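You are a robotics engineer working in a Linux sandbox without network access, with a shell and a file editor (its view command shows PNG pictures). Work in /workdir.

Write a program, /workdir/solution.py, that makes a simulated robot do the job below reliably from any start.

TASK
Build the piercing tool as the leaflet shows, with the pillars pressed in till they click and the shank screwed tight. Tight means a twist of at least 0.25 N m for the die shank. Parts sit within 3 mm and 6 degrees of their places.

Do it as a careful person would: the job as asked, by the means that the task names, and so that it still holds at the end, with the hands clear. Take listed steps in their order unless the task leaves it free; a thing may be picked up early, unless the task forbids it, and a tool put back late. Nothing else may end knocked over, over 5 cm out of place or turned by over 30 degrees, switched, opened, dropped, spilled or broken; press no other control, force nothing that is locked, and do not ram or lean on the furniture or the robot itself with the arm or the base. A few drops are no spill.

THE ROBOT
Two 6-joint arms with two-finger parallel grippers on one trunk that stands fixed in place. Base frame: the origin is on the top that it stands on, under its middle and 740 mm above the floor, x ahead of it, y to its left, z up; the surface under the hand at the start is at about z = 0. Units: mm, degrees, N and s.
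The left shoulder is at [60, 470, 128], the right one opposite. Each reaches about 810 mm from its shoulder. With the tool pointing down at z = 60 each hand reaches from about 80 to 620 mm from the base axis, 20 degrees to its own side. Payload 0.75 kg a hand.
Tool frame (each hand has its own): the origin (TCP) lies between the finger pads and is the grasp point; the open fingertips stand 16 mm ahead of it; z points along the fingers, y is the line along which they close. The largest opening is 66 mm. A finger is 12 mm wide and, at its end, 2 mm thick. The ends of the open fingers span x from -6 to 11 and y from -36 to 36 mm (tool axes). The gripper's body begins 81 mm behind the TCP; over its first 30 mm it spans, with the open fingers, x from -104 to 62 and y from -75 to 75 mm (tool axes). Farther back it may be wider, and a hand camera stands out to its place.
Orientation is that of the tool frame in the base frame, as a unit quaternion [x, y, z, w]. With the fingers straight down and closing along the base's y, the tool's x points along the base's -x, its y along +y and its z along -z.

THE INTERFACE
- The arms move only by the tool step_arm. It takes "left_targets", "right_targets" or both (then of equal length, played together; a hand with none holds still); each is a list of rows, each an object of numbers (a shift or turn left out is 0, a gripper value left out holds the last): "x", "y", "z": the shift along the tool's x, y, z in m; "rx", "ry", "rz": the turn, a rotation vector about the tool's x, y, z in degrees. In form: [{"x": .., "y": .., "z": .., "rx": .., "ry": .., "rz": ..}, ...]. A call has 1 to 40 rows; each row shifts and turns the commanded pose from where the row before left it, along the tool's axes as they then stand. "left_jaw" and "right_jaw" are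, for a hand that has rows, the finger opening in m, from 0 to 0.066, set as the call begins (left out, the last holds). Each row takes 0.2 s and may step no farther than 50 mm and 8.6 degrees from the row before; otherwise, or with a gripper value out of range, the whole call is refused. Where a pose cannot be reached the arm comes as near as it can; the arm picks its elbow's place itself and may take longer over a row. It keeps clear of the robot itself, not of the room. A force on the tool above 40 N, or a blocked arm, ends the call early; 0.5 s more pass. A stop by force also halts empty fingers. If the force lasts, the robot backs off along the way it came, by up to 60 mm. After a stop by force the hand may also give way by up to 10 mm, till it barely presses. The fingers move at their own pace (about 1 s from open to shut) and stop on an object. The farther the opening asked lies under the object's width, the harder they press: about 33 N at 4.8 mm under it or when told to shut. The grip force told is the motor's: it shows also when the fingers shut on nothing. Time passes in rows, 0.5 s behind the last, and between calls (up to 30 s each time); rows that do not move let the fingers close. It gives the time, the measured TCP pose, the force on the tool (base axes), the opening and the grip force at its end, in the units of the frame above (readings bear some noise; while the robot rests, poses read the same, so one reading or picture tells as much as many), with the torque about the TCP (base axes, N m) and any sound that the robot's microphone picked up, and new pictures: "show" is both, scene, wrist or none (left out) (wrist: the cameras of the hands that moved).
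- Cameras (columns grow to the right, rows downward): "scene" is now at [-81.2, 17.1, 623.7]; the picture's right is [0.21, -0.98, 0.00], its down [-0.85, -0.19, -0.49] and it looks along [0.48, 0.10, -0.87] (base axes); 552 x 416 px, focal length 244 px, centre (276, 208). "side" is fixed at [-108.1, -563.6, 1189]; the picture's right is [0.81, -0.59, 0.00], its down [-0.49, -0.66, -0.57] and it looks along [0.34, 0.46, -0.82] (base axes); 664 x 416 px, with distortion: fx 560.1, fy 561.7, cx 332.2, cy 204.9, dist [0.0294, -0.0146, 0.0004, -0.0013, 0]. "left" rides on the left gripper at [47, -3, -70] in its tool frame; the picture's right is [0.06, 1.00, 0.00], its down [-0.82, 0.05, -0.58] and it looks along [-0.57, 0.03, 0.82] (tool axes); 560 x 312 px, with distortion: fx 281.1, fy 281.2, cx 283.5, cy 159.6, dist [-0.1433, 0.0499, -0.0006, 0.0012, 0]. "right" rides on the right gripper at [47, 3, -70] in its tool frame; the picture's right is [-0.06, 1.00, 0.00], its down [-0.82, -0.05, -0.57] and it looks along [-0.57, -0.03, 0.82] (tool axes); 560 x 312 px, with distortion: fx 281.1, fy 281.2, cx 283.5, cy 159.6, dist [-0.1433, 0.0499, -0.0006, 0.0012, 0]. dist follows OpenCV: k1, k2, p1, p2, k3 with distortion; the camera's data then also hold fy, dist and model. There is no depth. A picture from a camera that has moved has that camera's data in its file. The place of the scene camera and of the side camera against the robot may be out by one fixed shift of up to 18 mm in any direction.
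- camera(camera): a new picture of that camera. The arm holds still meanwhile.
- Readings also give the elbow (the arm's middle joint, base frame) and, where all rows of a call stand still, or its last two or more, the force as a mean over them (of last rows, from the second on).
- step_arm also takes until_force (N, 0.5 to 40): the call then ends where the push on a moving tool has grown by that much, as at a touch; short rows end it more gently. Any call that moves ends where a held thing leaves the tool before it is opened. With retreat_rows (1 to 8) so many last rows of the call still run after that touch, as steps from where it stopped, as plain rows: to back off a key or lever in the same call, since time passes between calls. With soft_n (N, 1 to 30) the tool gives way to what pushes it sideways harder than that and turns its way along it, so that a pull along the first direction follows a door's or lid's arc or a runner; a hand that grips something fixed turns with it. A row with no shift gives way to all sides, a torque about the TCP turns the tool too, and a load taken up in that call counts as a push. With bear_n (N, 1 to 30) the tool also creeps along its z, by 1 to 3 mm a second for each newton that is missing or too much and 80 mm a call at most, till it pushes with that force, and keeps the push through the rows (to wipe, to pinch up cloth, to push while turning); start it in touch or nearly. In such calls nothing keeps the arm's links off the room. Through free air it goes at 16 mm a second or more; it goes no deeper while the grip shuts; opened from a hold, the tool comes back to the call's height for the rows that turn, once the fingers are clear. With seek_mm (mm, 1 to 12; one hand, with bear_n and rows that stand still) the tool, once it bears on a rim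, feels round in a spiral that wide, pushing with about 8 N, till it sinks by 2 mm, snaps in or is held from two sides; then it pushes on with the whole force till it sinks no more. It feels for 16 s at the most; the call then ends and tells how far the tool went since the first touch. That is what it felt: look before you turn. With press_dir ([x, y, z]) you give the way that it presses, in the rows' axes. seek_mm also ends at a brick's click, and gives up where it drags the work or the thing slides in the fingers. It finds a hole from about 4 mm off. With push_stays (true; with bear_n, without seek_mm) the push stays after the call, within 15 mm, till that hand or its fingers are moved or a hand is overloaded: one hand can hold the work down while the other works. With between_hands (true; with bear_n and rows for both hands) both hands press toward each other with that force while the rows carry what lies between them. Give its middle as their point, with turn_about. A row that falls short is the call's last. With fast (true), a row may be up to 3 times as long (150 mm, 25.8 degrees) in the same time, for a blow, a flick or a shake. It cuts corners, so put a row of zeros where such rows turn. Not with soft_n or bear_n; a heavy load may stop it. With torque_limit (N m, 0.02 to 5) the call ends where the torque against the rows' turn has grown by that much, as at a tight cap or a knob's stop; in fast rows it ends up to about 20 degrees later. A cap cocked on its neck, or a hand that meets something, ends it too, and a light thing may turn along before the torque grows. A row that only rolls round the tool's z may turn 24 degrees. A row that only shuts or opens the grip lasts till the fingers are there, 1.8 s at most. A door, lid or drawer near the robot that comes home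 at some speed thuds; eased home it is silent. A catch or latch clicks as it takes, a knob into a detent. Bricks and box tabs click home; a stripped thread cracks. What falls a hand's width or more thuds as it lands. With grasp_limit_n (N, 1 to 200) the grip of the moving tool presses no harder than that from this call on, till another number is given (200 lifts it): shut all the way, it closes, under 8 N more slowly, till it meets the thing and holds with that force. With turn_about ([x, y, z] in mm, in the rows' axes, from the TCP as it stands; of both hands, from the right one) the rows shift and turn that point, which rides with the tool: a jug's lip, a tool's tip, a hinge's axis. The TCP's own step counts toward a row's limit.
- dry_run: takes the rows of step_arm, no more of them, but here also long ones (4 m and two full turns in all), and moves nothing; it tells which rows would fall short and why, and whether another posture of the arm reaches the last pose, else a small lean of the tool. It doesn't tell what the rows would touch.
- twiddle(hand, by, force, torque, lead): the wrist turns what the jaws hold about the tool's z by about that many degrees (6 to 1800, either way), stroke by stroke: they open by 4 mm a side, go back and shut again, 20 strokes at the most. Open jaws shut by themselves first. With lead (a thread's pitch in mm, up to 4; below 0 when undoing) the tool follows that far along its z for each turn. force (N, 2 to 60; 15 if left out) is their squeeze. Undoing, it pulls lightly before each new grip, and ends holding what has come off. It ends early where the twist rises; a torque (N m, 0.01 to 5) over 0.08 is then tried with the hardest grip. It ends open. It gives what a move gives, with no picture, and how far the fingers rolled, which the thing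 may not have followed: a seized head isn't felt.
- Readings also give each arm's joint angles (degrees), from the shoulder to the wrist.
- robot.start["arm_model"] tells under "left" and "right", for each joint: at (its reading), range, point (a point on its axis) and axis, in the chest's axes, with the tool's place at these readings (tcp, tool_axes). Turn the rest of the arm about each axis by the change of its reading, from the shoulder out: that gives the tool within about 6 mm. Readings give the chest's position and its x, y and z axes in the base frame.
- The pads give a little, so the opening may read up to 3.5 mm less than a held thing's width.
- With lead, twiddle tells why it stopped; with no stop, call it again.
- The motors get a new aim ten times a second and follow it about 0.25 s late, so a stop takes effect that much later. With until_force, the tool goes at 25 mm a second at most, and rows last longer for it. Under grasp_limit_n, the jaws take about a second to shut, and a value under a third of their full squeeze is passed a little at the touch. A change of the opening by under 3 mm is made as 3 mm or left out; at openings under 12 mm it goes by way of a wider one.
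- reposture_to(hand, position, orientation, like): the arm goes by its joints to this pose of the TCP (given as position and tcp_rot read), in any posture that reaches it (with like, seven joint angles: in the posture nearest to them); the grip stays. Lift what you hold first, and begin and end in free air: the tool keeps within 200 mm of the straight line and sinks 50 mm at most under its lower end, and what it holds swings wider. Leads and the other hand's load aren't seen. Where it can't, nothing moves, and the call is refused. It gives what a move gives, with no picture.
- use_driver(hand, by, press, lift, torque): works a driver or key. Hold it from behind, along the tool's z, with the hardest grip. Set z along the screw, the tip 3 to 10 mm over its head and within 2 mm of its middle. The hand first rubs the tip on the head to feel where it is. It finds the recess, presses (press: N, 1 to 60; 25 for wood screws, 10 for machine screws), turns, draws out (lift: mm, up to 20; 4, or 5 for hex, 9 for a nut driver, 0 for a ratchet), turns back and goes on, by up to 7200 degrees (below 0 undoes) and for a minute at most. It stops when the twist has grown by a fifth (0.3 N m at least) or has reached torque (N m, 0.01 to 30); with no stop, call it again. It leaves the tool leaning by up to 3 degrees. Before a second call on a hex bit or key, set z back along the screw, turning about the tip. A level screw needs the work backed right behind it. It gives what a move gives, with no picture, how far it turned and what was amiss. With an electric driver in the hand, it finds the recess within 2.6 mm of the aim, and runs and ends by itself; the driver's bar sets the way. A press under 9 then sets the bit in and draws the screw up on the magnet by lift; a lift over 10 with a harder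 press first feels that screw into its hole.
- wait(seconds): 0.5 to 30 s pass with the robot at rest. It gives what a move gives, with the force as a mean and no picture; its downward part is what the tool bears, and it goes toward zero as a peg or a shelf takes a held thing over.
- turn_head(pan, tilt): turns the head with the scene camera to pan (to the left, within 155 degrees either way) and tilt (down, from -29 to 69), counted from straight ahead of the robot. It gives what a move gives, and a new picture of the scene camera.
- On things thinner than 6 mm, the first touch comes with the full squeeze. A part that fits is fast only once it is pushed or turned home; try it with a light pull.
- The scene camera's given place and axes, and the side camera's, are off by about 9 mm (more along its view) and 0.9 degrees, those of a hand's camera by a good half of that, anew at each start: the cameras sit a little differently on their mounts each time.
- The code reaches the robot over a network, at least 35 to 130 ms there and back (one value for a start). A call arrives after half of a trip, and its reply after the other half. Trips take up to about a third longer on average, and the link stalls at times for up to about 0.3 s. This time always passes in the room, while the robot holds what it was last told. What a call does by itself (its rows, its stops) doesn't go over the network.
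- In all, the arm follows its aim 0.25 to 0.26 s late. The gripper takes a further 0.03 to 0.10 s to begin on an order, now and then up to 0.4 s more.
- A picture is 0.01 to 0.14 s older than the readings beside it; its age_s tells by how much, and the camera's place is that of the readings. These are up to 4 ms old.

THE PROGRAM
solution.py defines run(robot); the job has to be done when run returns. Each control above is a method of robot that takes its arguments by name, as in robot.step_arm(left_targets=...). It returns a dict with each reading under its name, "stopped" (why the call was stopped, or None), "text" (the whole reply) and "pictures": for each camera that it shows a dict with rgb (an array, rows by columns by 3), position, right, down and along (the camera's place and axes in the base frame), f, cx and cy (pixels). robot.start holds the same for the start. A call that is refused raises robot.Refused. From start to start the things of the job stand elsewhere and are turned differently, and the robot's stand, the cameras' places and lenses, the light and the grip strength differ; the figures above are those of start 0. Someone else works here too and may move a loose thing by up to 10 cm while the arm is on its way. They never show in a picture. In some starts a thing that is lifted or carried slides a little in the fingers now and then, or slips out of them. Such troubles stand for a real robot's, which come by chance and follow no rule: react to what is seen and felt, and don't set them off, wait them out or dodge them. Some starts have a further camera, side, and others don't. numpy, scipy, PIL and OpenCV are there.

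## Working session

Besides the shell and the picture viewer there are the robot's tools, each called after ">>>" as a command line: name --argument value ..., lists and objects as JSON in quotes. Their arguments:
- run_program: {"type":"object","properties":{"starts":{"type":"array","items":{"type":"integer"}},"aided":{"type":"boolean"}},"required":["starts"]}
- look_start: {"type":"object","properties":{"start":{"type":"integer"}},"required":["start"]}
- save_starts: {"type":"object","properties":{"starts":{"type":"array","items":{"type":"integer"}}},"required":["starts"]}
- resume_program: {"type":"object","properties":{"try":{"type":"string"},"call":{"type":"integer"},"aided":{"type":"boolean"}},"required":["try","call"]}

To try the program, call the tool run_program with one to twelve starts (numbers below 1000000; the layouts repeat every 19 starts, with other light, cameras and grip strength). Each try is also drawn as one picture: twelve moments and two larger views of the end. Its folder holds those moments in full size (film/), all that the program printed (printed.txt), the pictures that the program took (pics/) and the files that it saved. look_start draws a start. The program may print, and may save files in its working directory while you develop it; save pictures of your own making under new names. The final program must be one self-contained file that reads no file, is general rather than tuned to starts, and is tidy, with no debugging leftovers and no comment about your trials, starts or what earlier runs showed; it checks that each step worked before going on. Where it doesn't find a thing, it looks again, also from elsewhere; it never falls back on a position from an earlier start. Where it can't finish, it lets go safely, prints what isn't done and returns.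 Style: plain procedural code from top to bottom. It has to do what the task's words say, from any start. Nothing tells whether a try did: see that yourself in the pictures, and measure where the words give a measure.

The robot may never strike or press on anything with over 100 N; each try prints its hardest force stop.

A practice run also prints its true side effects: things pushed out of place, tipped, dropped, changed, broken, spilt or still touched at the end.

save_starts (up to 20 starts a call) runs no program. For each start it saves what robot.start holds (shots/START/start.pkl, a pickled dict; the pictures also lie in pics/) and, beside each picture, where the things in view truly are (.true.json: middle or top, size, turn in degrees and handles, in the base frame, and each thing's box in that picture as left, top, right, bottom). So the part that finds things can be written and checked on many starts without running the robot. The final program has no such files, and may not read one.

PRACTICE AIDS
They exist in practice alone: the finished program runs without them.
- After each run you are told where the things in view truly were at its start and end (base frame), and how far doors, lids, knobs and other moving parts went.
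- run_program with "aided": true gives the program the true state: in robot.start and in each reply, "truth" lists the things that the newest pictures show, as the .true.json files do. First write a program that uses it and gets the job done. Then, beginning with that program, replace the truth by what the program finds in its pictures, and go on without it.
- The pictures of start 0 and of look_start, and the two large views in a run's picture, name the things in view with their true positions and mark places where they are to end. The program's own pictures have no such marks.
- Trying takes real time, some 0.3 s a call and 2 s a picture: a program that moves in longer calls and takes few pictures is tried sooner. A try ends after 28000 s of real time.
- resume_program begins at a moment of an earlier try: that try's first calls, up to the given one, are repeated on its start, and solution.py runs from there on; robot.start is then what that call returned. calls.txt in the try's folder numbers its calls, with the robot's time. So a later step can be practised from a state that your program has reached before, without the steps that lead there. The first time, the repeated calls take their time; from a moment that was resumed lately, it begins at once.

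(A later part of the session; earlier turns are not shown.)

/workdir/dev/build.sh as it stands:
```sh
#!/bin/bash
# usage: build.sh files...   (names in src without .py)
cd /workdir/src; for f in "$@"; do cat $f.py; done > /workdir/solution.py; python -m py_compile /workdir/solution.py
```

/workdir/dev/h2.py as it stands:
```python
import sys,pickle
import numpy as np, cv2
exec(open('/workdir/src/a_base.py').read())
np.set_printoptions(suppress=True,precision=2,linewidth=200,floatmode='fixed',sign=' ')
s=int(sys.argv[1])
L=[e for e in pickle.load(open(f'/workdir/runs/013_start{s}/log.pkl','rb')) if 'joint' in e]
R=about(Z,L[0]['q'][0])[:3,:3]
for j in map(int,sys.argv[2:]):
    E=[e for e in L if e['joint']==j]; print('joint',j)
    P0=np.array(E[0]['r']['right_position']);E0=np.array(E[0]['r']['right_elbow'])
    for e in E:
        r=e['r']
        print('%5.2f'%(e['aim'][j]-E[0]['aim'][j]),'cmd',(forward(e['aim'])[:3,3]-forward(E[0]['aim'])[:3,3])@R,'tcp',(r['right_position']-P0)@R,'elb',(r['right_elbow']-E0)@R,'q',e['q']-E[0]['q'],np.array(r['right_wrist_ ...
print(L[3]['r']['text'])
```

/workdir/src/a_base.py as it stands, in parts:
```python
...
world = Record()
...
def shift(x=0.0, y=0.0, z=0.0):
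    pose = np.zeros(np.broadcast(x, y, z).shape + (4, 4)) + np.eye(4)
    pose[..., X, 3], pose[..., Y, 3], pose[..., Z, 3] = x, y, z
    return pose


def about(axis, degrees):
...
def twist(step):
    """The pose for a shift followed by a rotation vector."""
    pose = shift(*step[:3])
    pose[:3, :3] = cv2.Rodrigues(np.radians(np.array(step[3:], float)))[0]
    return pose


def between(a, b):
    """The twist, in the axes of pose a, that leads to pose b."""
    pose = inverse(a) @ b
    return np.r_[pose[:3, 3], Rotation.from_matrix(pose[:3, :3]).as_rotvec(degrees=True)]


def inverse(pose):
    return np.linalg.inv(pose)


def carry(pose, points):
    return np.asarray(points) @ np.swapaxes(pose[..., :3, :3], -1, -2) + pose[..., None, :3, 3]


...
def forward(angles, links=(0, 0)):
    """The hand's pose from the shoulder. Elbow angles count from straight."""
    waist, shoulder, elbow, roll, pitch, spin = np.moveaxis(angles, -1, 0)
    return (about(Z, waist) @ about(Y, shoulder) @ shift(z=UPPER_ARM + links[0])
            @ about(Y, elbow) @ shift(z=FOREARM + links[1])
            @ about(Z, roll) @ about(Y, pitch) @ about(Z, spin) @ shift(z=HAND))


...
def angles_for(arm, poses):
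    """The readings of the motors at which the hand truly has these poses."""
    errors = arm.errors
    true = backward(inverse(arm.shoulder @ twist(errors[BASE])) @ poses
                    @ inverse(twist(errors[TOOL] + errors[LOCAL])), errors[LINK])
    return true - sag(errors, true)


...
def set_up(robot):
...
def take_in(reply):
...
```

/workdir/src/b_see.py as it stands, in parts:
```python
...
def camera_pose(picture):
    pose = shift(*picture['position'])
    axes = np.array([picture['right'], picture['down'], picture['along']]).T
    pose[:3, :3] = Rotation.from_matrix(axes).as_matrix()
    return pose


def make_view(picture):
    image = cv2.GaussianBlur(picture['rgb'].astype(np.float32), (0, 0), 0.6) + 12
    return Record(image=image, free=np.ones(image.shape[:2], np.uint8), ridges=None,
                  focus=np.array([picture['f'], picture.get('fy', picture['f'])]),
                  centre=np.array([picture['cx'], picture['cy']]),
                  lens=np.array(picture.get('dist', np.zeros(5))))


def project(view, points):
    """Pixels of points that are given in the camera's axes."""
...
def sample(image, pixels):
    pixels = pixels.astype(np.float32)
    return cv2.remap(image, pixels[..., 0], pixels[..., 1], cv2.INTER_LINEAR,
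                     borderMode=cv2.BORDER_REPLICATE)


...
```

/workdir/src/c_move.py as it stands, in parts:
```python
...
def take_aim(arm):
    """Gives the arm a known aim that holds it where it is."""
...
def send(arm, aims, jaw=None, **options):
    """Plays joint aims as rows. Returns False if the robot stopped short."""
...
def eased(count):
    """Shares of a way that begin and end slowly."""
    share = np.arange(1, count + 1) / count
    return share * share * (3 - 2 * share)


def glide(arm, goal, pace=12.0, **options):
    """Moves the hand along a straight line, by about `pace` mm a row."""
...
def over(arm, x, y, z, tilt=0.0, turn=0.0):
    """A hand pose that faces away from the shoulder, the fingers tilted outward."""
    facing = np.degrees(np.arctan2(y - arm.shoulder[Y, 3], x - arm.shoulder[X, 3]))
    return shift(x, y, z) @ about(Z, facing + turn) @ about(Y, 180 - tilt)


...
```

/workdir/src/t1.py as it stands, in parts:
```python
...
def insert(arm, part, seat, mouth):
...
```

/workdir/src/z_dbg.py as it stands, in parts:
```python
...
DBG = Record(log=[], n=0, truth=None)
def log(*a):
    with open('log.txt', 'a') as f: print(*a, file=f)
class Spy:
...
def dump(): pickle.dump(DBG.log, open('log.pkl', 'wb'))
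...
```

```bash
cd /workdir; cat > dev/h3.py <<'E'
import sys,pickle
import numpy as np, cv2
exec(open('/workdir/src/a_base.py').read()); exec(open('/workdir/src/b_see.py').read())
np.set_printoptions(suppress=True,precision=2,linewidth=220,floatmode='fixed',sign=' ')
L=[e for e in pickle.load(open(sys.argv[1]+'/log.pkl','rb')) if 'pic' in e]
def tcp(r):
    T=shift(*r['right_position']); T[:3,:3]=Rotation.from_quat(r['right_tcp_rot']).as_matrix(); return T
v0=make_view(L[0]['pic']); C0=camera_pose(L[0]['pic']); T0=tcp(L[0]['r']); M=inverse(T0)@C0
cv2.imwrite('/workdir/v/a.png',L[0]['pic']['rgb'][:,:,::-1])
def prep(p):
    g=np.log(p['rgb'].astype(np.float32).mean(2)+12); return cv2.GaussianBlur(g,(0,0),1.2)-cv2.GaussianBlur(g,(0,0),8)
u=np.mgrid[20:540:2,15:300:2].reshape(2,-1).T.astype(np.float32)
u=u[(u[:,1]<120)|(abs(u[:,0]-283)<70)]
K=np.array([[v0.focus[0],0,v0.centre[0]],[0,v0.focus[1],v0.centre[1]],[0,0,1]])
n=cv2.undistortPoints(u[:,None],K,v0.lens)[:,0]; d=np.c_[n,np.ones(len(n))]@C0[:3,:3].T
P=C0[:3,3]-d*(C0[2,3]/d[:,2:])
P=P[:len(P)//100*100].reshape(-1,100,3)
def pix(s): return project(v0,carry(inverse(T0@twist(s)@M),P))
ref=sample(prep(L[0]['pic']),pix(np.zeros(6))).ravel()
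s=np.zeros(6)
for e in L:
    g=prep(e['pic']); rd=between(T0,tcp(e['r'])); s=rd.copy()
    for it in range(14):
        r=sample(g,pix(s)).ravel()-ref
        J=np.array([(sample(g,pix(s+h)).ravel()-sample(g,pix(s-h)).ravel())/2/h.sum() for h in np.diag([.3,.3,.3,.08,.08,.15])]).T
        w=1/(1+(r/0.02)**2)/(1+(abs(J[:,0])+abs(J[:,1]))**2/0.03**2)
        s-=np.linalg.solve(J.T@(w[:,None]*J),J.T@(w*r))
    print('%-7s'%e['tag'],'read',rd,'true',s,'diff',rd-s,'F',np.array(e['r']['right_wrist_force'])@T0[:3,:3])
E
ls runs; python dev/h3.py runs/014_start0
```

```text
002_start1
003_start3
004_start3
005_start3
006_start0
006_start3
007_start0
008_start1
009_start1
010_start2
011_start0
012_start0
013_start0
013_start1
013_start2
014_start0
014_start1
0       read [-0.00 -0.00  0.00  0.00 -0.00 -0.00] true [-0.00 -0.00  0.00  0.00 -0.00 -0.00] diff [ 0.00  0.00  0.00  0.00  0.00  0.00] F [-0.70  0.36 -1.40]
0       read [ 0.22 -0.01  0.30 -0.02  0.11  0.00] true [ 0.18  0.02  0.41  0.01  0.04  0.02] diff [ 0.04 -0.03 -0.11 -0.03  0.07 -0.02] F [-0.73  0.67 -0.49]
spin+1  read [ 0.80 -0.09  1.10  0.07  0.25  0.11] true [ 0.74  0.12  1.44 -0.04  0.30  0.09] diff [ 0.06 -0.22 -0.34  0.10 -0.05  0.02] F [-0.19 -0.08 -0.80]
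spin+1  read [ 0.81 -0.10  1.20  0.07  0.25  0.11] true [ 0.77  0.06  1.47 -0.05  0.32  0.09] diff [ 0.04 -0.16 -0.28  0.11 -0.07  0.02] F [ 0.59 -0.61 -0.51]
spin+1  read [ 0.81 -0.10  1.30  0.04  0.36  0.11] true [ 0.76  0.01  1.57 -0.06  0.35  0.10] diff [ 0.05 -0.10 -0.27  0.10  0.01  0.01] F [ 0.73 -0.67  0.19]
spin+1  read [ 0.44 -0.26  1.40 -0.05  0.22  0.59] true [ 0.27  0.09  1.74 -0.00  0.20  0.64] diff [ 0.17 -0.34 -0.34 -0.05  0.02 -0.06] F [-0.59 -0.90 -1.00]
spin+1  read [ 0.44 -0.26  1.50  0.07  0.25  0.58] true [ 0.38  0.11  1.87  0.01  0.21  0.65] diff [ 0.06 -0.37 -0.37  0.06  0.04 -0.07] F [-0.23 -0.97 -0.60]
spin+1  read [ 0.53 -0.22  1.60  0.07  0.25  0.70] true [ 0.44  0.07  2.00  0.01  0.22  0.66] diff [ 0.09 -0.29 -0.40  0.06  0.03  0.04] F [-0.46  0.56 -0.40]
spin+1  read [ 0.02 -0.55  1.90 -0.02  0.11  1.28] true [-0.10  0.15  2.12  0.07  0.09  1.21] diff [ 0.12 -0.70 -0.22 -0.09  0.02  0.07] F [-1.11  0.29 -0.79]
spin+1  read [ 0.11 -0.51  2.00 -0.04  0.22  1.28] true [-0.02  0.14  2.26  0.07  0.11  1.22] diff [ 0.13 -0.65 -0.26 -0.11  0.11  0.07] F [-0.13  0.05 -0.50]
spin+1  read [ 0.21 -0.47  2.10 -0.04  0.22  1.28] true [ 0.09  0.12  2.42  0.07  0.13  1.22] diff [ 0.11 -0.59 -0.32 -0.11  0.09  0.06] F [-0.29  0.42 -0.30]
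spin+1  read [ 0.80 -0.32  2.20  0.05  0.35  1.87] true [ 1.05  0.51  2.42  0.05  0.37  1.80] diff [-0.25 -0.83 -0.23 -0.00 -0.02  0.07] F [ 0.55 -0.52 -0.00]
spin-1  read [ 0.39 -0.39  2.30  0.07  0.24  1.87] true [ 0.54  0.39  2.53  0.08  0.26  1.81] diff [-0.15 -0.78 -0.23 -0.01 -0.02  0.05] F [-1.38  0.93 -0.59]
spin-1  read [ 0.52 -0.44  2.40  0.07  0.24  1.87] true [ 0.68  0.33  2.67  0.06  0.26  1.81] diff [-0.16 -0.77 -0.28  0.01 -0.02  0.06] F [-0.71  0.13 -0.50]
spin-1  read [ 0.52 -0.45  2.60  0.07  0.24  1.87] true [ 0.77  0.34  2.82  0.07  0.27  1.82] diff [-0.25 -0.79 -0.22  0.00 -0.03  0.05] F [-0.78 -0.22 -1.00]
spin-1  read [ 0.61 -0.41  2.60  0.04  0.36  1.53] true [ 0.84  0.24  2.91  0.06  0.29  1.48] diff [-0.23 -0.64 -0.31 -0.01  0.06  0.04] F [-0.95  0.68 -0.39]
spin-1  read [ 0.65 -0.50  2.70  0.04  0.36  1.53] true [ 0.90  0.19  3.00  0.05  0.30  1.48] diff [-0.25 -0.68 -0.30 -0.00  0.06  0.05] F [-0.50 -0.11  0.10]
spin-1  read [ 1.02 -0.34  2.69  0.04  0.36  1.28] true [ 0.95  0.13  3.06  0.04  0.31  1.28] diff [ 0.07 -0.47 -0.36  0.01  0.05  0.00] F [ 0.47  0.43 -0.90]
spin-1  read [ 1.02 -0.34  2.69  0.04  0.36  1.17] true [ 1.02  0.04  3.15  0.02  0.32  1.06] diff [ 0.00 -0.38 -0.45  0.02  0.04  0.11] F [-0.75  0.22  0.20]
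spin-1  read [ 1.02 -0.34  2.79  0.04  0.36  0.83] true [ 1.04 -0.05  3.18 -0.00  0.34  0.86] diff [-0.02 -0.29 -0.38  0.04  0.02 -0.03] F [-0.63  0.71 -0.39]
spin-1  read [ 1.11 -0.30  2.89  0.04  0.36  0.59] true [ 1.09 -0.08  3.26 -0.01  0.36  0.65] diff [ 0.02 -0.22 -0.36  0.05 -0.00 -0.06] F [-0.56  0.30  0.40]
spin-1  read [ 1.11 -0.30  2.89  0.04  0.36  0.47] true [ 1.17 -0.09  3.38 -0.01  0.36  0.47] diff [-0.06 -0.21 -0.49  0.05 -0.00  0.01] F [-0.13  0.05 -0.10]
y+1     read [ 1.21 -0.26  2.99  0.04  0.36  0.47] true [ 1.23 -0.14  3.43 -0.03  0.37  0.45] diff [-0.02 -0.12 -0.43  0.07 -0.01  0.03] F [-0.11 -0.49  0.50]
y+1     read [ 1.21 -0.26  3.09  0.04  0.36  0.47] true [ 1.29 -0.13  3.52 -0.03  0.37  0.44] diff [-0.09 -0.14 -0.43  0.07 -0.01  0.03] F [-0.41 -0.07  0.00]
y+1     read [ 1.30 -0.22  3.09  0.04  0.36  0.47] true [ 1.31 -0.15  3.56 -0.04  0.39  0.43] diff [-0.01 -0.07 -0.46  0.09 -0.03  0.04] F [ 0.13 -0.05 -0.40]
y+1     read [ 1.30 -0.22  3.19  0.04  0.36  0.47] true [ 1.37 -0.10  3.65 -0.04  0.39  0.42] diff [-0.07 -0.13 -0.46  0.08 -0.03  0.05] F [-0.17 -0.61 -0.60]
y+1     read [ 1.26 -0.13  3.30  0.02  0.47  0.47] true [ 1.40 -0.03  3.73 -0.04  0.39  0.42] diff [-0.15 -0.10 -0.44  0.06  0.08  0.06] F [-0.34  0.29 -0.20]
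y+1     read [ 1.26 -0.13  3.30  0.02  0.47  0.47] true [ 1.41  0.09  3.74 -0.01  0.40  0.41] diff [-0.15 -0.22 -0.44  0.03  0.07  0.06] F [-0.49  0.12  0.00]
y+1     read [ 1.22 -0.04  3.30  0.02  0.47  0.47] true [ 1.45  0.15  3.75 -0.02  0.40  0.40] diff [-0.23 -0.19 -0.46  0.04  0.07  0.07] F [ 0.07 -0.40 -0.60]
y+1     read [ 1.31  0.00  3.30  0.02  0.47  0.47] true [ 1.47  0.25  3.76 -0.02  0.40  0.39] diff [-0.16 -0.25 -0.47  0.04  0.07  0.08] F [ 0.21 -0.24 -0.00]
y+1     read [ 1.24  1.17  3.30  0.02  0.47  0.25] true [ 1.30  1.15  3.70 -0.00  0.43  0.28] diff [-0.06  0.02 -0.40  0.02  0.04 -0.03] F [-0.33 -0.25 -0.50]
y+1     read [ 1.02  1.18  3.40  0.04  0.36  0.25] true [ 1.01  1.51  3.75  0.01  0.38  0.23] diff [ 0.01 -0.33 -0.34  0.03 -0.02  0.02] F [-0.00  0.00 -0.70]
y+1     read [ 1.07  1.31  3.50  0.04  0.36  0.25] true [ 1.08  1.63  3.87  0.02  0.38  0.22] diff [-0.01 -0.32 -0.36  0.02 -0.02  0.03] F [-0.80  0.09 -0.60]
y+1     read [ 0.99  2.26  3.41  0.04  0.36  0.11] true [ 0.81  2.89  3.82  0.06  0.41  0.13] diff [ 0.18 -0.63 -0.41 -0.02 -0.05 -0.02] F [-0.10 -1.02 -0.71]
y+1     read [ 0.86  2.31  3.61  0.04  0.36  0.11] true [ 0.67  2.91  3.98  0.07  0.35  0.13] diff [ 0.19 -0.61 -0.37 -0.03  0.01 -0.01] F [-1.43 -1.48 -1.10]
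y+1     read [ 0.72  3.12  3.81  0.04  0.36  0.11] true [ 0.56  4.12  3.98  0.10  0.37  0.13] diff [ 0.17 -1.00 -0.17 -0.05 -0.01 -0.01] F [-1.76 -0.98  0.10]
y-1     read [ 0.68  3.21  3.92  0.04  0.36  0.11] true [ 0.50  4.18  4.02  0.10  0.37  0.12] diff [ 0.18 -0.97 -0.11 -0.06 -0.01 -0.01] F [-1.47 -0.63 -1.60]
y-1     read [ 0.77  3.25  4.02  0.04  0.36  0.11] true [ 0.64  4.31  4.12  0.12  0.38  0.12] diff [ 0.13 -1.06 -0.10 -0.07 -0.02 -0.01] F [-1.51 -0.55  0.40]
y-1     read [ 1.00  3.24  4.11  0.02  0.47  0.11] true [ 0.82  4.46  4.19  0.14  0.41  0.13] diff [ 0.17 -1.22 -0.08 -0.12  0.06 -0.02] F [ 0.17 -0.14 -0.50]
y-1     read [ 1.00  3.24  4.11  0.02  0.47  0.11] true [ 0.84  4.46  4.19  0.13  0.42  0.13] diff [ 0.16 -1.22 -0.08 -0.11  0.05 -0.01] F [-1.30 -0.02  0.50]
y-1     read [ 1.00  3.24  4.11  0.02  0.47  0.11] true [ 0.85  4.43  4.19  0.13  0.44  0.13] diff [ 0.14 -1.19 -0.08 -0.11  0.03 -0.01] F [-0.37  0.60  0.50]
y-1     read [ 1.00  3.24  4.11  0.02  0.47  0.11] true [ 0.92  4.40  4.28  0.12  0.43  0.12] diff [ 0.07 -1.16 -0.17 -0.10  0.04 -0.01] F [-0.39  0.16  0.00]
y-1     read [ 1.13  3.19  4.11  0.02  0.47  0.11] true [ 0.93  4.35  4.30  0.11  0.44  0.12] diff [ 0.20 -1.17 -0.18 -0.09  0.03 -0.01] F [-0.46 -0.20 -0.60]
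y-1     read [ 1.13  3.19  4.21  0.02  0.47  0.11] true [ 0.98  4.23  4.31  0.08  0.45  0.11] diff [ 0.15 -1.04 -0.09 -0.06  0.02 -0.00] F [-0.83 -0.36  0.20]
y-1     read [ 1.17  3.09  4.21  0.02  0.47  0.11] true [ 1.03  4.24  4.29  0.09  0.47  0.13] diff [ 0.14 -1.14 -0.08 -0.08  0.01 -0.01] F [-0.55 -0.24  0.00]
y-1     read [ 1.21  3.00  4.21  0.02  0.47  0.11] true [ 1.06  4.22  4.33  0.11  0.47  0.14] diff [ 0.15 -1.22 -0.12 -0.09  0.00 -0.03] F [-0.23  0.78 -0.50]
y-1     read [ 1.42  2.01  4.01  0.02  0.47  0.25] true [ 1.38  2.70  4.44  0.06  0.45  0.14] diff [ 0.05 -0.69 -0.43 -0.04  0.02  0.10] F [ 1.45 -0.57 -0.01]
y-1     read [ 1.33  1.97  4.01  0.02  0.47  0.25] true [ 1.35  2.57  4.45  0.05  0.45  0.14] diff [-0.02 -0.61 -0.45 -0.03  0.02  0.11] F [ 0.55  0.24  0.20]
y-1     read [ 1.53  0.74  4.20  0.02  0.47  0.25] true [ 1.64  1.14  4.52 -0.01  0.43  0.15] diff [-0.11 -0.39 -0.32  0.03  0.04  0.10] F [ 0.96  0.30  0.60]
y-1     read [ 1.57  0.65  4.20  0.02  0.47  0.25] true [ 1.63  1.09  4.54  0.00  0.41  0.15] diff [-0.05 -0.44 -0.34  0.02  0.06  0.09] F [ 0.43  0.51  0.30]
x       read [ 1.57  0.65  4.20  0.02  0.47  0.25] true [ 1.59  0.98  4.52 -0.01  0.42  0.16] diff [-0.02 -0.32 -0.32  0.03  0.05  0.09] F [ 1.49  0.33 -1.10]
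x       read [ 1.61  0.56  4.20  0.02  0.47  0.25] true [ 1.63  0.93  4.53 -0.00  0.43  0.15] diff [-0.01 -0.37 -0.34  0.02  0.04  0.10] F [-1.02  1.09 -0.49]
x       read [ 1.61  0.56  4.20  0.02  0.47  0.25] true [ 1.70  0.90  4.62  0.01  0.43  0.15] diff [-0.09 -0.34 -0.42  0.01  0.05  0.09] F [-0.71  0.12  0.70]
x       read [ 1.65  0.47  4.20  0.02  0.47  0.25] true [ 1.75  0.86  4.64  0.00  0.45  0.16] diff [-0.09 -0.39 -0.45  0.02  0.02  0.09] F [-2.43 -0.94 -0.40]
x       read [ 1.74  0.51  4.30  0.02  0.47  0.25] true [ 1.89  0.90  4.75  0.02  0.47  0.17] diff [-0.14 -0.39 -0.45 -0.00  0.01  0.08] F [-1.46 -0.41  0.10]
x       read [ 1.88  0.46  4.40  0.02  0.47  0.25] true [ 2.01  0.85  4.84  0.02  0.46  0.15] diff [-0.14 -0.40 -0.44  0.00  0.01  0.09] F [-0.99  0.77 -0.29]
x       read [ 2.01  0.40  4.50  0.02  0.47  0.25] true [ 2.12  0.78  4.86 -0.00  0.48  0.15] diff [-0.11 -0.37 -0.36  0.02 -0.01  0.10] F [-3.63  0.07 -0.39]
x       read [ 2.27  0.30  4.29 -0.00  0.58  0.25] true [ 2.26  0.72  4.98 -0.01  0.48  0.15] diff [ 0.01 -0.41 -0.68  0.01  0.10  0.10] F [-2.35 -0.37  0.41]
x       read [ 3.01  0.61  5.79 -0.14  0.67  0.25] true [ 3.20  0.82  6.28 -0.04  0.61  0.13] diff [-0.19 -0.21 -0.49 -0.10  0.06  0.12] F [-2.13 -0.38 -0.10]
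x       read [ 4.09  0.64  6.89 -0.05  0.81  0.25] true [ 4.24  1.15  7.61 -0.02  0.74  0.13] diff [-0.15 -0.52 -0.72 -0.03  0.06  0.12] F [-1.94 -1.06  0.40]
x       read [ 4.22  0.58  6.89 -0.07  0.92  0.25] true [ 4.42  1.10  7.65 -0.02  0.74  0.12] diff [-0.20 -0.51 -0.76 -0.05  0.18  0.13] F [-2.44 -0.40  0.11]
x       read [ 4.35  0.53  6.89 -0.07  0.92  0.25] true [ 4.55  1.08  7.66 -0.01  0.74  0.12] diff [-0.20 -0.55 -0.77 -0.06  0.18  0.13] F [-2.23  0.12 -0.19]
x       read [ 4.44  0.57  6.89 -0.07  0.92  0.25] true [ 4.63  1.03  7.61 -0.02  0.77  0.12] diff [-0.19 -0.46 -0.72 -0.05  0.15  0.13] F [-2.39 -0.27  0.51]
x       read [ 4.58  0.52  6.89 -0.07  0.92  0.25] true [ 4.77  1.02  7.54 -0.02  0.78  0.13] diff [-0.19 -0.50 -0.66 -0.05  0.14  0.12] F [-3.04 -0.77 -0.39]
back    read [ 4.39  0.93 -0.31  0.31  0.18  0.25] true [ 5.10  1.70 -0.08  0.36  0.15  0.26] diff [-0.71 -0.77 -0.23 -0.05  0.03 -0.01] F [-0.90  0.81 -0.79]
back    read [ 5.12  1.02 -0.11  0.36 -0.04  0.36] true [ 5.69  1.72  0.24  0.43  0.02  0.33] diff [-0.58 -0.70 -0.35 -0.07 -0.06  0.03] F [-0.11  0.51 -2.20]
back    read [ 6.78  1.20 -0.22  0.38 -0.16  0.25] true [ 7.28  2.16  0.29  0.40 -0.12  0.15] diff [-0.49 -0.96 -0.51 -0.02 -0.03  0.09] F [-1.04 -0.12 -1.30]
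back    read [ 5.38  0.92 -1.21  0.27 -0.18  0.11] true [ 5.94  1.79 -1.11  0.48 -0.18  0.17] diff [-0.57 -0.87 -0.11 -0.21 -0.00 -0.06] F [-0.81  0.85 -0.49]
back    read [ 5.98  1.29 -1.11  0.25 -0.07  0.25] true [ 6.48  1.93 -0.74  0.38 -0.01  0.25] diff [-0.50 -0.64 -0.37 -0.13 -0.06 -0.01] F [-1.53  0.76 -1.29]
back    read [ 5.25  0.97 -0.11  0.36 -0.04  0.25] true [ 5.65  1.71  0.05  0.46 -0.04  0.23] diff [-0.40 -0.75 -0.17 -0.10 -0.00  0.01] F [ 0.32  1.02 -0.60]
back    read [ 5.32  1.55 -1.61  0.38 -0.16  0.25] true [ 5.76  2.67 -1.52  0.56 -0.14  0.26] diff [-0.44 -1.12 -0.09 -0.17 -0.02 -0.02] F [-0.57  0.30 -0.80]
back    read [ 4.65 -0.16 -0.22  0.45  0.09 -0.00] true [ 5.36  0.45 -0.09  0.48  0.12  0.06] diff [-0.71 -0.61 -0.13 -0.03 -0.03 -0.06] F [-1.23 -1.18 -1.10]
still   read [ 4.87 -0.18  0.08  0.43  0.21 -0.00] true [ 5.48  0.41  0.17  0.46  0.19  0.06] diff [-0.61 -0.59 -0.08 -0.03  0.02 -0.06] F [ 0.08 -0.18 -0.90]
still   read [ 4.96 -0.14  0.28  0.43  0.21 -0.00] true [ 5.70  0.28  0.43  0.42  0.21  0.05] diff [-0.74 -0.42 -0.14  0.01 -0.01 -0.05] F [ 0.09 -0.71 -1.40]
still   read [ 5.37 -0.07  0.38  0.40  0.32  0.11] true [ 5.85  0.30  0.79  0.43  0.23  0.05] diff [-0.47 -0.38 -0.40 -0.02  0.09  0.06] F [-1.14 -0.38 -0.60]
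still   read [ 5.50 -0.13  0.58  0.40  0.32  0.11] true [ 5.94  0.38  1.05  0.44  0.27  0.08] diff [-0.44 -0.50 -0.46 -0.04  0.05  0.04] F [ 0.17  0.62 -0.50]
still   read [ 5.64 -0.18  0.78  0.29  0.29  0.11] true [ 6.06  0.30  1.27  0.42  0.30  0.08] diff [-0.43 -0.48 -0.49 -0.13 -0.01  0.03] F [-1.49  0.67 -1.19]
still   read [ 5.55 -0.22  1.08  0.27  0.41  0.11] true [ 6.15  0.20  1.38  0.38  0.35  0.07] diff [-0.60 -0.42 -0.30 -0.11  0.06  0.04] F [-0.04  0.09 -0.20]
```

```bash
cd /workdir; head -5 runs/013_start0/calls.txt; cat > src/t2.py <<'E'
def jump(arm, aim):
    pose = arm.shoulder @ forward(aim); arm.aim = aim
    like = np.insert(aim + [0, -11.31, 11.31, 0, 0, 0], 2, 0)
    take_in(world.robot.reposture_to(hand=arm.name, position=pose[:3, 3].tolist(), like=like.tolist(),
        orientation=Rotation.from_matrix(pose[:3, :3]).as_quat().tolist()))
def run(robot):
    try:
        set_up(Spy(robot))
        arm = world.arms[1]
        take_aim(arm)
        r = 400 + 100 * (world.reply['left_position'][1] > 130)
        for z, pace in ((170, 20), (150, 3)):
            glide(arm, over(arm, 60 + r * 0.8, -470 + r * 0.6, z), pace, rest=3)
        for joint, d in ((4, 0.1), (3, 0.1), (0, 0.12), (2, 0.2)):
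            for s, n in ((1, 5), (-1, 8), (1, 8), (-1, 5)):
                for i in range(n):
                    aim = arm.aim.copy(); aim[joint] += s * d
                    jump(arm, aim); DBG.log[-1].update(joint=joint, aim=aim, q=arm.angles)
        a = arm.aim
        for i in range(8):
            jump(arm, a + [1, -3, -2, 1, 2, 3]); jump(arm, a); DBG.log[-1].update(joint=5, aim=aim, q=arm.angles)
    finally:
        dump()
E
dev/build.sh a_base b_see c_move d_plan z_dbg t2
```

```text
1 0.8 s reposture_to
2 4.8 s step_arm
3 7.5 s step_arm
4 8.5 s step_arm
5 9.4 s step_arm
```

>>> run_program --starts '[0]'

```text
start 0: the program ran to its end; ended at 99 s after 123 calls; force stops 0; side effects: none; picture: runs/015_start0/film.png
truly, at the start (base frame, mm): die shoe middle [358.0, 71.0, 12.0], turned -94.0 degrees; die block middle [142.0, 210.0, 8.0], turned -36.0 degrees; stripper bridge middle [462.0, 282.0, 9.0], turned -111.0 degrees; punch plate middle [204.0, -118.0, 17.0], turned 91.0 degrees; dowel pin middle [354.0, -63.0, 31.0], turned -93.0 degrees; die button middle [375.0, 265.0, 11.0], turned -149.0 degrees; die spring middle [250.0, 112.0, 20.0], turned -110.0 degrees; pillar bush middle [469.0, -263.0, 12.0], turned 47.0 degrees; piercing punch middle [259.0, -99.0, 19.0], turned 97.0 degrees; dowel pin middle [352.0, -109.0, 31.0], turned -93.0 degrees; die button middle [402.0, -205.0, 11.0], turned -166.0 degrees; die spring middle [238.0, 202.0, 20.0], turned 84.0 degrees; pillar bush middle [483.0, 6.0, 12.0], turned 105.0 degrees; piercing punch middle [499.0, 104.0, 19.0], turned -38.0 degrees; die shank middle [228.0, 466.0, 21.0], turned -21.0 degrees; guide pillar middle [402.0, -65.0, 56.0], turned -93.0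 degrees
truly, at the end (base frame, mm): die shoe middle [358.0, 71.0, 12.0], turned -94.0 degrees; die block middle [142.0, 210.0, 8.0], turned -36.0 degrees; stripper bridge middle [462.0, 282.0, 9.0], turned -111.0 degrees; punch plate middle [204.0, -118.0, 17.0], turned 91.0 degrees; dowel pin middle [354.0, -63.0, 31.0], turned -93.0 degrees; die button middle [375.0, 265.0, 11.0], turned -149.0 degrees; die spring middle [250.0, 112.0, 20.0], turned -110.0 degrees; pillar bush middle [469.0, -263.0, 12.0], turned 47.0 degrees; piercing punch middle [259.0, -99.0, 19.0], turned 97.0 degrees; dowel pin middle [352.0, -109.0, 31.0], turned -93.0 degrees; die button middle [402.0, -205.0, 11.0], turned -166.0 degrees; die spring middle [238.0, 202.0, 20.0], turned 84.0 degrees; pillar bush middle [483.0, 6.0, 12.0], turned 105.0 degrees; piercing punch middle [499.0, 104.0, 19.0], turned -38.0 degrees; die shank middle [228.0, 466.0, 21.0], turned -21.0 degrees; guide pillar middle [402.0, -65.0, 56.0], turned -93.0 degrees
```

```bash
cd /workdir; sed -i 's/013_start{s}/{s}/; s/^s=int(sys.argv\[1\])/s=sys.argv[1]/; /text/d' dev/h2.py; python dev/h2.py 015_start0 4 3 0 5 | cut -c1-7,31-56,82-150; sed -n 4,9p runs/015_start0/calls.txt; cat runs/015_start0/log.txt | head
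```

```text
joint 4
 0.00 ctcp [ 0.00  0.00  0.00] el 0.00  0.00  0.00  0.00  0.00  0.00] [ 0.62 -0.34  2.10]
 0.10 ctcp [ 0.00  0.00 -0.10] el 0.00  0.00  0.01  0.00 -0.02 -0.00] [ 0.18 -0.26  2.20]
 0.20 ctcp [-0.22  0.04 -0.50] el 0.01 -0.02  0.12  0.00 -0.11  0.01] [ 0.62  0.66  0.90]
 0.30 ctcp [-1.04  0.28 -1.70] el-0.05 -0.00  0.34  0.18 -0.15 -0.09] [ 1.37  1.85  1.00]
 0.40 ctcp [-1.12  0.34 -1.80] el-0.04 -0.01  0.37  0.18 -0.18 -0.08] [ 2.04  0.23  0.10]
 0.30 ctcp [-1.18  0.25 -1.90] el-0.05 -0.02  0.40  0.18 -0.20 -0.10] [ 1.06  0.58  1.10]
 0.20 ctcp [-1.46  0.21 -2.00] el-0.02  0.03  0.36  0.11 -0.06 -0.05] [-0.25  1.18 -0.30]
 0.10 ctcp [-1.52  0.13 -2.00] el-0.03  0.01  0.37  0.11 -0.06 -0.06] [-0.72  1.04  0.50]
 0.00 ctcp [-1.66  0.11 -2.10] el-0.06  0.06  0.33  0.15  0.05 -0.09] [-1.83  1.23  0.30]
-0.10 ctcp [-1.58  0.05 -2.10] el-0.06  0.08  0.31  0.15  0.05 -0.10] [-1.24  0.17  0.00]
-0.20 ctcp [-1.58  0.05 -2.10] el-0.06  0.08  0.31  0.15  0.05 -0.10] [-1.90  0.29 -0.40]
-0.30 ctcp [-1.44  0.07 -2.20] el-0.06  0.11  0.29  0.15  0.04 -0.09] [-3.06  0.91  0.20]
-0.40 ctcp [-1.22  0.03 -2.70] el-0.07  0.17  0.30  0.15 -0.03 -0.10] [-2.34  0.37 -0.40]
-0.30 ctcp [-0.26 -0.18 -2.70] el-0.10  0.11  0.37  0.15 -0.41 -0.13] [-1.24  0.17 -0.50]
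-0.20 ctcp [-0.26 -0.18 -2.70] el-0.10  0.11  0.37  0.15 -0.41 -0.13] [-0.12  0.84 -0.40]
-0.10 ctcp [-0.32 -0.26 -2.80] el-0.11  0.11  0.40  0.15 -0.44 -0.14] [-0.04  0.78 -0.40]
 0.00 ctcp [-0.32 -0.26 -2.80] el-0.11  0.11  0.40  0.15 -0.44 -0.14] [ 1.50  0.01  0.40]
 0.10 ctcp [-1.84  0.37 -2.90] el-0.04  0.13  0.39  0.18  0.02 -0.08] [-0.96  0.22  0.00]
 0.20 ctcp [-1.84  0.37 -2.90] el-0.04  0.13  0.39  0.18  0.02 -0.08] [-1.30 -0.41 -0.70]
 0.30 ctcp [-1.84  0.37 -2.90] el-0.04  0.13  0.39  0.18  0.02 -0.08] [-0.56 -0.08 -0.10]
 0.40 ctcp [-1.90  0.29 -3.00] el-0.05  0.13  0.42  0.18  0.00 -0.09] [-0.42  0.94  0.10]
 0.30 ctcp [-1.90  0.29 -3.00] el-0.05  0.13  0.42  0.18  0.00 -0.09] [ 0.52  0.36  1.00]
 0.20 ctcp [-1.90  0.29 -3.00] el-0.05  0.13  0.42  0.18  0.00 -0.09] [ 0.22 -0.04 -0.10]
 0.10 ctcp [-1.90  0.29 -3.00] el-0.05  0.13  0.42  0.18  0.00 -0.09] [-1.00 -0.50  0.50]
 0.00 ctcp [-1.88  0.15 -3.00] el-0.07  0.13  0.41  0.18  0.00 -0.11] [-0.72 -0.46 -0.60]
-0.10 ctcp [-1.88  0.15 -3.00] el-0.07  0.13  0.41  0.18  0.00 -0.11] [-1.42 -0.07 -0.10]
joint 3
 0.00 ctcp [ 0.00  0.00  0.00] el 0.00  0.00  0.00  0.00  0.00  0.00] [-2.54  0.77 -0.70]
 0.10 ctcp [ 0.08 -0.06  0.00] el-0.01  0.01 -0.02 -0.00  0.01 -0.01] [-1.76 -0.19  0.40]
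 0.20 ctcp [ 0.08 -0.06  0.00] el-0.01  0.01 -0.02 -0.00  0.01 -0.01] [-2.06 -0.09  0.40]
 0.30 ctcp [ 0.08 -0.06  0.00] el-0.01  0.01 -0.02 -0.00  0.01 -0.01] [-1.82 -0.27 -1.00]
 0.40 ctcp [ 0.06  1.08  0.20] el-0.10  0.05 -0.10  0.52  0.13 -0.07] [-1.10  0.20 -0.10]
 0.30 ctcp [ 0.20  1.10  0.20] el-0.10  0.08 -0.14  0.52  0.14 -0.06] [-0.32  0.74  0.10]
 0.20 ctcp [ 0.28  1.04  0.20] el-0.09  0.02 -0.06  0.48  0.01 -0.05] [-0.16  0.12  0.30]
 0.10 ctcp [ 1.52  0.87  0.10] el-0.06  0.04 -0.08  0.37 -0.32 -0.14] [ 0.84 -0.88 -0.20]
 0.00 ctcp [ 1.32 -0.23  0.20] el-0.05  0.07 -0.14  0.04 -0.19 -0.06] [-0.86  0.52 -0.10]
-0.10 ctcp [ 1.26 -0.31  0.10] el-0.06  0.06 -0.11  0.04 -0.21 -0.07] [-0.94  1.08 -0.60]
-0.20 ctcp [ 1.26 -0.31  0.10] el-0.06  0.06 -0.11  0.04 -0.21 -0.07] [-0.10  0.20  1.00]
-0.30 ctcp [ 1.26 -0.31  0.10] el-0.06  0.06 -0.11  0.04 -0.21 -0.07] [ 0.14  0.52  0.10]
-0.40 ctcp [ 1.20 -0.39  0.00] el-0.08  0.06 -0.08  0.04 -0.23 -0.08] [ 0.78  0.04 -0.10]
-0.30 ctcp [ 1.20 -0.39  0.00] el-0.08  0.06 -0.08  0.04 -0.23 -0.08] [ 0.68  0.24  1.10]
-0.20 ctcp [ 1.06 -0.42  0.00] el-0.08  0.03 -0.05  0.04 -0.24 -0.09] [ 0.32 -0.74 -0.10]
-0.10 ctcp [ 1.06 -0.42 -0.10] el-0.08  0.04 -0.03  0.04 -0.26 -0.09] [ 0.54 -0.28 -0.10]
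 0.00 ctcp [ 1.06 -0.42 -0.10] el-0.08  0.04 -0.03  0.04 -0.26 -0.09] [ 0.22 -0.54  0.30]
 0.10 ctcp [ 1.06 -0.42 -0.10] el-0.08  0.04 -0.03  0.04 -0.26 -0.09] [-0.70 -0.10 -0.60]
 0.20 ctcp [ 1.06 -0.42 -0.10] el-0.08  0.04 -0.03  0.04 -0.26 -0.09] [-0.82 -0.26  0.40]
 0.30 ctcp [ 1.06 -0.42 -0.20] el-0.08  0.04 -0.02  0.04 -0.28 -0.09] [ 0.30  0.40  0.00]
 0.40 ctcp [ 1.48  0.65 -0.40] el-0.09  0.06 -0.00  0.37 -0.42 -0.03] [ 1.64  0.53  1.00]
 0.30 ctcp [ 1.48  0.65 -0.40] el-0.09  0.06 -0.00  0.37 -0.42 -0.03] [ 1.44 -0.57  0.80]
 0.20 ctcp [ 0.98  0.64 -0.40] el-0.11  0.04  0.03  0.41 -0.32 -0.06] [-0.16 -0.38 -0.30]
 0.10 ctcp [ 0.98  0.64 -0.40] el-0.11  0.04  0.03  0.41 -0.32 -0.06] [ 0.12  0.16 -0.20]
 0.00 ctcp [-0.44 -0.42 -0.20] el-0.08 -0.00  0.04  0.04  0.07 -0.09] [-2.26  0.31 -1.00]
-0.10 ctcp [-0.36 -0.48 -0.20] el-0.09  0.01  0.02  0.03  0.07 -0.09] [-2.24  0.67  1.10]
joint 0
 0.00 ctcp [ 0.00  0.00  0.00] el 0.00  0.00  0.00  0.00  0.00  0.00] [-2.10 -0.31 -1.50]
 0.12 ctcp [ 1.16 -0.11 -0.20] el-0.04  0.06 -0.04  0.04 -0.27 -0.04] [ 0.58 -0.06  0.70]
 0.24 ctcp [ 1.38 -0.15 -0.20] el-0.02  0.03 -0.00  0.00 -0.39 -0.02] [ 0.76 -0.32  0.60]
 0.36 ctcp [ 1.62  0.67 -0.40] el 0.09  0.08 -0.04  0.00 -0.41 -0.02] [ 0.38 -0.16  0.50]
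 0.48 ctcp [ 1.39  1.71 -0.30] el 0.24  0.04  0.01  0.00 -0.41 -0.08] [ 0.04  0.22 -0.60]
 0.36 ctcp [ 1.39  1.71 -0.30] el 0.24  0.04  0.01  0.00 -0.41 -0.08] [-0.02  0.14  0.60]
 0.24 ctcp [ 1.31  1.77 -0.30] el 0.25  0.02  0.03  0.00 -0.41 -0.08] [ 0.80 -0.60 -0.30]
 0.12 ctcp [ 0.89  1.70 -0.30] el 0.23  0.01  0.04  0.04 -0.31 -0.11] [ 0.04  0.22  0.70]
 0.00 ctcp [ 0.97  1.64 -0.30] el 0.22  0.03  0.02  0.04 -0.30 -0.12] [ 0.10 -0.20 -0.80]
-0.12 ctcp [ 0.91  1.56 -0.30] el 0.21  0.02  0.03  0.04 -0.30 -0.13] [-0.76  0.32  0.60]
-0.24 ctcp [ 0.72 -0.04 -0.20] el 0.01  0.07 -0.06 -0.04 -0.12 -0.09] [-0.54  0.28 -0.20]
-0.36 ctcp [ 0.64 -0.48 -0.20] el-0.05  0.06 -0.04 -0.04 -0.13 -0.15] [-1.12  0.34  0.40]
-0.48 ctcp [ 0.85 -1.88 -0.30] el-0.30  0.08 -0.05  0.07 -0.17 -0.18] [-0.66 -0.38 -0.30]
-0.36 ctcp [ 0.79 -1.96 -0.30] el-0.32  0.07 -0.03  0.07 -0.18 -0.19] [-1.30  1.09 -0.30]
-0.24 ctcp [ 0.85 -1.88 -0.30] el-0.30  0.08 -0.05  0.07 -0.17 -0.18] [-0.64 -0.02  0.30]
-0.12 ctcp [ 0.85 -1.88 -0.30] el-0.30  0.08 -0.05  0.07 -0.17 -0.18] [-0.98 -0.14 -0.70]
 0.00 ctcp [ 0.27 -1.82 -0.30] el-0.26  0.06 -0.03 -0.00 -0.03 -0.11] [-2.24 -0.33 -1.50]
 0.12 ctcp [ 0.30 -1.10 -0.20] el-0.16  0.06 -0.05 -0.00 -0.02 -0.01] [-0.32 -0.26 -0.10]
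 0.24 ctcp [ 0.34 -0.38 -0.10] el-0.05  0.07 -0.07 -0.00  0.01 -0.16] [-0.96 -0.28 -0.20]
 0.36 ctcp [ 0.30  0.40  0.00] el 0.06  0.05 -0.08 -0.00  0.02 -0.16] [-0.98 -0.14 -0.80]
 0.48 ctcp [ 1.81  1.77 -0.20] el 0.31  0.13 -0.15 -0.11 -0.31 -0.14] [ 0.76 -0.82  0.00]
 0.36 ctcp [ 1.87  1.85 -0.20] el 0.32  0.14 -0.16 -0.11 -0.31 -0.13] [-0.84 -0.12  0.70]
 0.24 ctcp [ 1.87  1.85 -0.20] el 0.32  0.14 -0.16 -0.11 -0.31 -0.13] [ 1.72 -0.03  1.30]
 0.12 ctcp [ 1.45  1.79 -0.30] el 0.29  0.14 -0.14 -0.07 -0.22 -0.16] [-0.53  1.14 -0.80]
 0.00 ctcp [ 1.39  1.71 -0.20] el 0.28  0.13 -0.13 -0.07 -0.21 -0.17] [-0.64 -0.52  0.60]
-0.12 ctcp [ 0.85  1.48 -0.20] el 0.29  0.12 -0.12 -0.15 -0.07 -0.15] [-0.86  1.02 -0.20]
joint 5
 0.00 ctcp [ 0.00  0.00  0.00] el 0.00  0.00  0.00  0.00  0.00  0.00] [ 1.52  0.87  0.50]
 0.00 ctcp [-0.11  1.20  0.10] el 0.15  0.05 -0.08  0.04  0.15 -0.07] [ 0.48  0.64  0.90]
 0.00 ctcp [-0.06  0.92  0.00] el 0.11 -0.17  0.24  0.04 -0.32 -0.01] [ 1.52  0.37  1.00]
 0.00 ctcp [-0.56  0.42  0.00] el 0.01 -0.13  0.17  0.11 -0.08  0.13] [ 0.54  0.22  1.20]
 0.00 ctcp [-0.18  0.26 -0.20] el 0.06 -0.10  0.17 -0.04 -0.18  0.32] [-0.08 -0.44  0.20]
 0.00 ctcp [-0.06  0.42 -0.40] el 0.08 -0.07  0.17 -0.04 -0.21  0.08] [ 0.44  0.92  0.60]
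 0.00 ctcp [-0.24  0.68  0.40] el 0.13 -0.20  0.20 -0.07 -0.21  0.15] [ 0.40  0.70  0.00]
 0.00 ctcp [-0.54  0.28  0.00] el 0.06 -0.17  0.23 -0.04 -0.17  0.06] [ 0.84 -0.38  1.50]
4 8.3 s reposture_to
5 9.0 s reposture_to
6 9.8 s reposture_to
7 10.5 s reposture_to
8 11.3 s reposture_to
9 12.0 s reposture_to
   2 r rows 14 at [ 379.5 -229.2  168.3] miss [-0.5  0.8 -1.7] dq [ 0.21  0.26 -0.02 -0.15  0.05  0.37] F [2. 2. 1.] w 66.1 
   3 r rows 8 at [ 380.9 -231.2  148.3] miss [ 0.9 -1.2 -1.7] dq [-0.29  0.12  0.17  0.15 -0.22 -0.43] F [0. 0. 1.] w 66.1 
```

```bash
cd /workdir; cat > src/t2.py <<'E'
def run(robot):
    try:
        set_up(Spy(robot))
        arm = world.arms[1]
        take_aim(arm)
        r = 430
        for tilt, side in ((0, 0), (15, 0), (15, 10), (-12, 0)):
            P = lambda z: over(arm, 60 + r * 0.8, -470 + r * 0.6, z, tilt) @ about(X, side)
            for z, pace in ((170, 20), (150, 3)):
                glide(arm, P(z), pace, rest=3)
            lo = arm.aim; hi = lo + angles_for(arm, P(175)) - angles_for(arm, P(150))
            for i in range(8):
                send(arm, [hi, hi] + [hi + s * (lo - hi) for s in eased(8)] + [lo]); DBG.log[-1].update(joint=5, aim=lo, q=arm.angles, tilt=(tilt, side))
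            for joint, d in ((4, 0.12), (3, 0.12)):
                for s, n in ((1, 5), (-1, 8), (1, 8)):
                    for i in range(n):
                        aim = arm.aim.copy(); aim[joint] += s * d
                        send(arm, [aim]); DBG.log[-1].update(joint=joint, aim=aim, q=arm.angles, tilt=(tilt, side))
    finally:
        dump()
E
dev/build.sh a_base b_see c_move d_plan z_dbg t2
cat > dev/h4.py <<'E'
import sys,pickle
import numpy as np, cv2
exec(open('/workdir/src/a_base.py').read())
np.set_printoptions(suppress=True,precision=2,linewidth=200)
for s in sys.argv[1:]:
  A=[e for e in pickle.load(open(f'{s}/log.pkl','rb')) if 'joint' in e]
  for t in dict.fromkeys(e['tilt'] for e in A):
    L=[e for e in A if e['tilt']==t]; R=about(Z,L[0]['q'][0])[:3,:3]
    print(s,t)
    for j in (5,4,3):
        E=[e for e in L if e['joint']==j]
        P=np.array([e['r']['right_position'] for e in E])@R; Q=np.array([e['q'] for e in E]); a=np.array([e['aim'][j] for e in E])
        if j==5: print('  repeat pos',P[1:].std(0),'q',Q[1:].std(0)); continue
        print('  aim  ',(100*(a-a[0])).round().astype(int)); 
        for k in (3,4): print('  q%d   '%k,(100*(Q[:,k]-Q[0,k])).round().astype(int))
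E
```

```text
(no output)
```

>>> run_program --starts '[0,1]'

```text
start 0: the program ran to its end; ended at 239 s after 209 calls; force stops 0; side effects: none; picture: runs/016_start0/film.png
truly, at the start (base frame, mm): die shoe middle [358.0, 71.0, 12.0], turned -94.0 degrees; die block middle [142.0, 210.0, 8.0], turned -36.0 degrees; stripper bridge middle [462.0, 282.0, 9.0], turned -111.0 degrees; punch plate middle [204.0, -118.0, 17.0], turned 91.0 degrees; dowel pin middle [354.0, -63.0, 31.0], turned -93.0 degrees; die button middle [375.0, 265.0, 11.0], turned -149.0 degrees; die spring middle [250.0, 112.0, 20.0], turned -110.0 degrees; pillar bush middle [469.0, -263.0, 12.0], turned 47.0 degrees; piercing punch middle [259.0, -99.0, 19.0], turned 97.0 degrees; dowel pin middle [352.0, -109.0, 31.0], turned -93.0 degrees; die button middle [402.0, -205.0, 11.0], turned -166.0 degrees; die spring middle [238.0, 202.0, 20.0], turned 84.0 degrees; pillar bush middle [483.0, 6.0, 12.0], turned 105.0 degrees; piercing punch middle [499.0, 104.0, 19.0], turned -38.0 degrees; die shank middle [228.0, 466.0, 21.0], turned -21.0 degrees; guide pillar middle [402.0, -65.0, 56.0], turned -93.0 degrees
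truly, at the end (base frame, mm): die shoe middle [358.0, 71.0, 12.0], turned -94.0 degrees; die block middle [142.0, 210.0, 8.0], turned -36.0 degrees; stripper bridge middle [462.0, 282.0, 9.0], turned -111.0 degrees; punch plate middle [204.0, -118.0, 17.0], turned 91.0 degrees; dowel pin middle [354.0, -63.0, 31.0], turned -93.0 degrees; die button middle [375.0, 265.0, 11.0], turned -149.0 degrees; die spring middle [250.0, 112.0, 20.0], turned -110.0 degrees; pillar bush middle [469.0, -263.0, 12.0], turned 47.0 degrees; piercing punch middle [259.0, -99.0, 19.0], turned 97.0 degrees; dowel pin middle [352.0, -109.0, 31.0], turned -93.0 degrees; die button middle [402.0, -205.0, 11.0], turned -166.0 degrees; die spring middle [238.0, 202.0, 20.0], turned 84.0 degrees; pillar bush middle [483.0, 6.0, 12.0], turned 105.0 degrees; piercing punch middle [499.0, 104.0, 19.0], turned -38.0 degrees; die shank middle [228.0, 466.0, 21.0], turned -21.0 degrees; guide pillar middle [402.0, -65.0, 56.0], turned -93.0 degrees

start 1: the program ran to its end; ended at 252 s after 209 calls; force stops 0; side effects: none; picture: runs/016_start1/film.png
truly, at the start (base frame, mm): die shoe middle [346.0, 1.0, 12.0], turned -88.0 degrees; die block middle [161.0, 123.0, 8.0], turned -164.0 degrees; stripper bridge middle [225.0, 262.0, 9.0], turned -165.0 degrees; punch plate middle [166.0, -123.0, 17.0], turned 11.0 degrees; dowel pin middle [423.0, -127.0, 31.0], turned -90.0 degrees; die button middle [517.0, 290.0, 11.0], turned -136.0 degrees; die spring middle [353.0, 234.0, 20.0], turned 152.0 degrees; pillar bush middle [492.0, -2.0, 12.0], turned 127.0 degrees; piercing punch middle [278.0, -115.0, 19.0], turned 3.0 degrees; dowel pin middle [423.0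, -173.0, 31.0], turned -90.0 degrees; die button middle [322.0, 187.0, 11.0], turned -76.0 degrees; die spring middle [444.0, 284.0, 20.0], turned -63.0 degrees; pillar bush middle [339.0, -286.0, 12.0], turned 162.0 degrees; piercing punch middle [317.0, -199.0, 19.0], turned -150.0 degrees; die shank middle [263.0, 413.0, 21.0], turned -102.0 degrees; guide pillar middle [471.0, -127.0, 56.0], turned -90.0 degrees
truly, at the end (base frame, mm): die shoe middle [346.0, 1.0, 12.0], turned -88.0 degrees; die block middle [161.0, 123.0, 8.0], turned -164.0 degrees; stripper bridge middle [225.0, 262.0, 9.0], turned -165.0 degrees; punch plate middle [166.0, -123.0, 17.0], turned 11.0 degrees; dowel pin middle [423.0, -127.0, 31.0], turned -90.0 degrees; die button middle [517.0, 290.0, 11.0], turned -136.0 degrees; die spring middle [353.0, 234.0, 20.0], turned 152.0 degrees; pillar bush middle [492.0, -2.0, 12.0], turned 127.0 degrees; piercing punch middle [278.0, -115.0, 19.0], turned 3.0 degrees; dowel pin middle [423.0, -173.0, 31.0], turned -90.0 degrees; die button middle [322.0, 187.0, 11.0], turned -76.0 degrees; die spring middle [444.0, 284.0, 20.0], turned -63.0 degrees; pillar bush middle [339.0, -286.0, 12.0], turned 162.0 degrees; piercing punch middle [317.0, -199.0, 19.0], turned -150.0 degrees; die shank middle [263.0, 413.0, 21.0], turned -102.0 degrees; guide pillar middle [471.0, -127.0, 56.0], turned -90.0 degrees
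```

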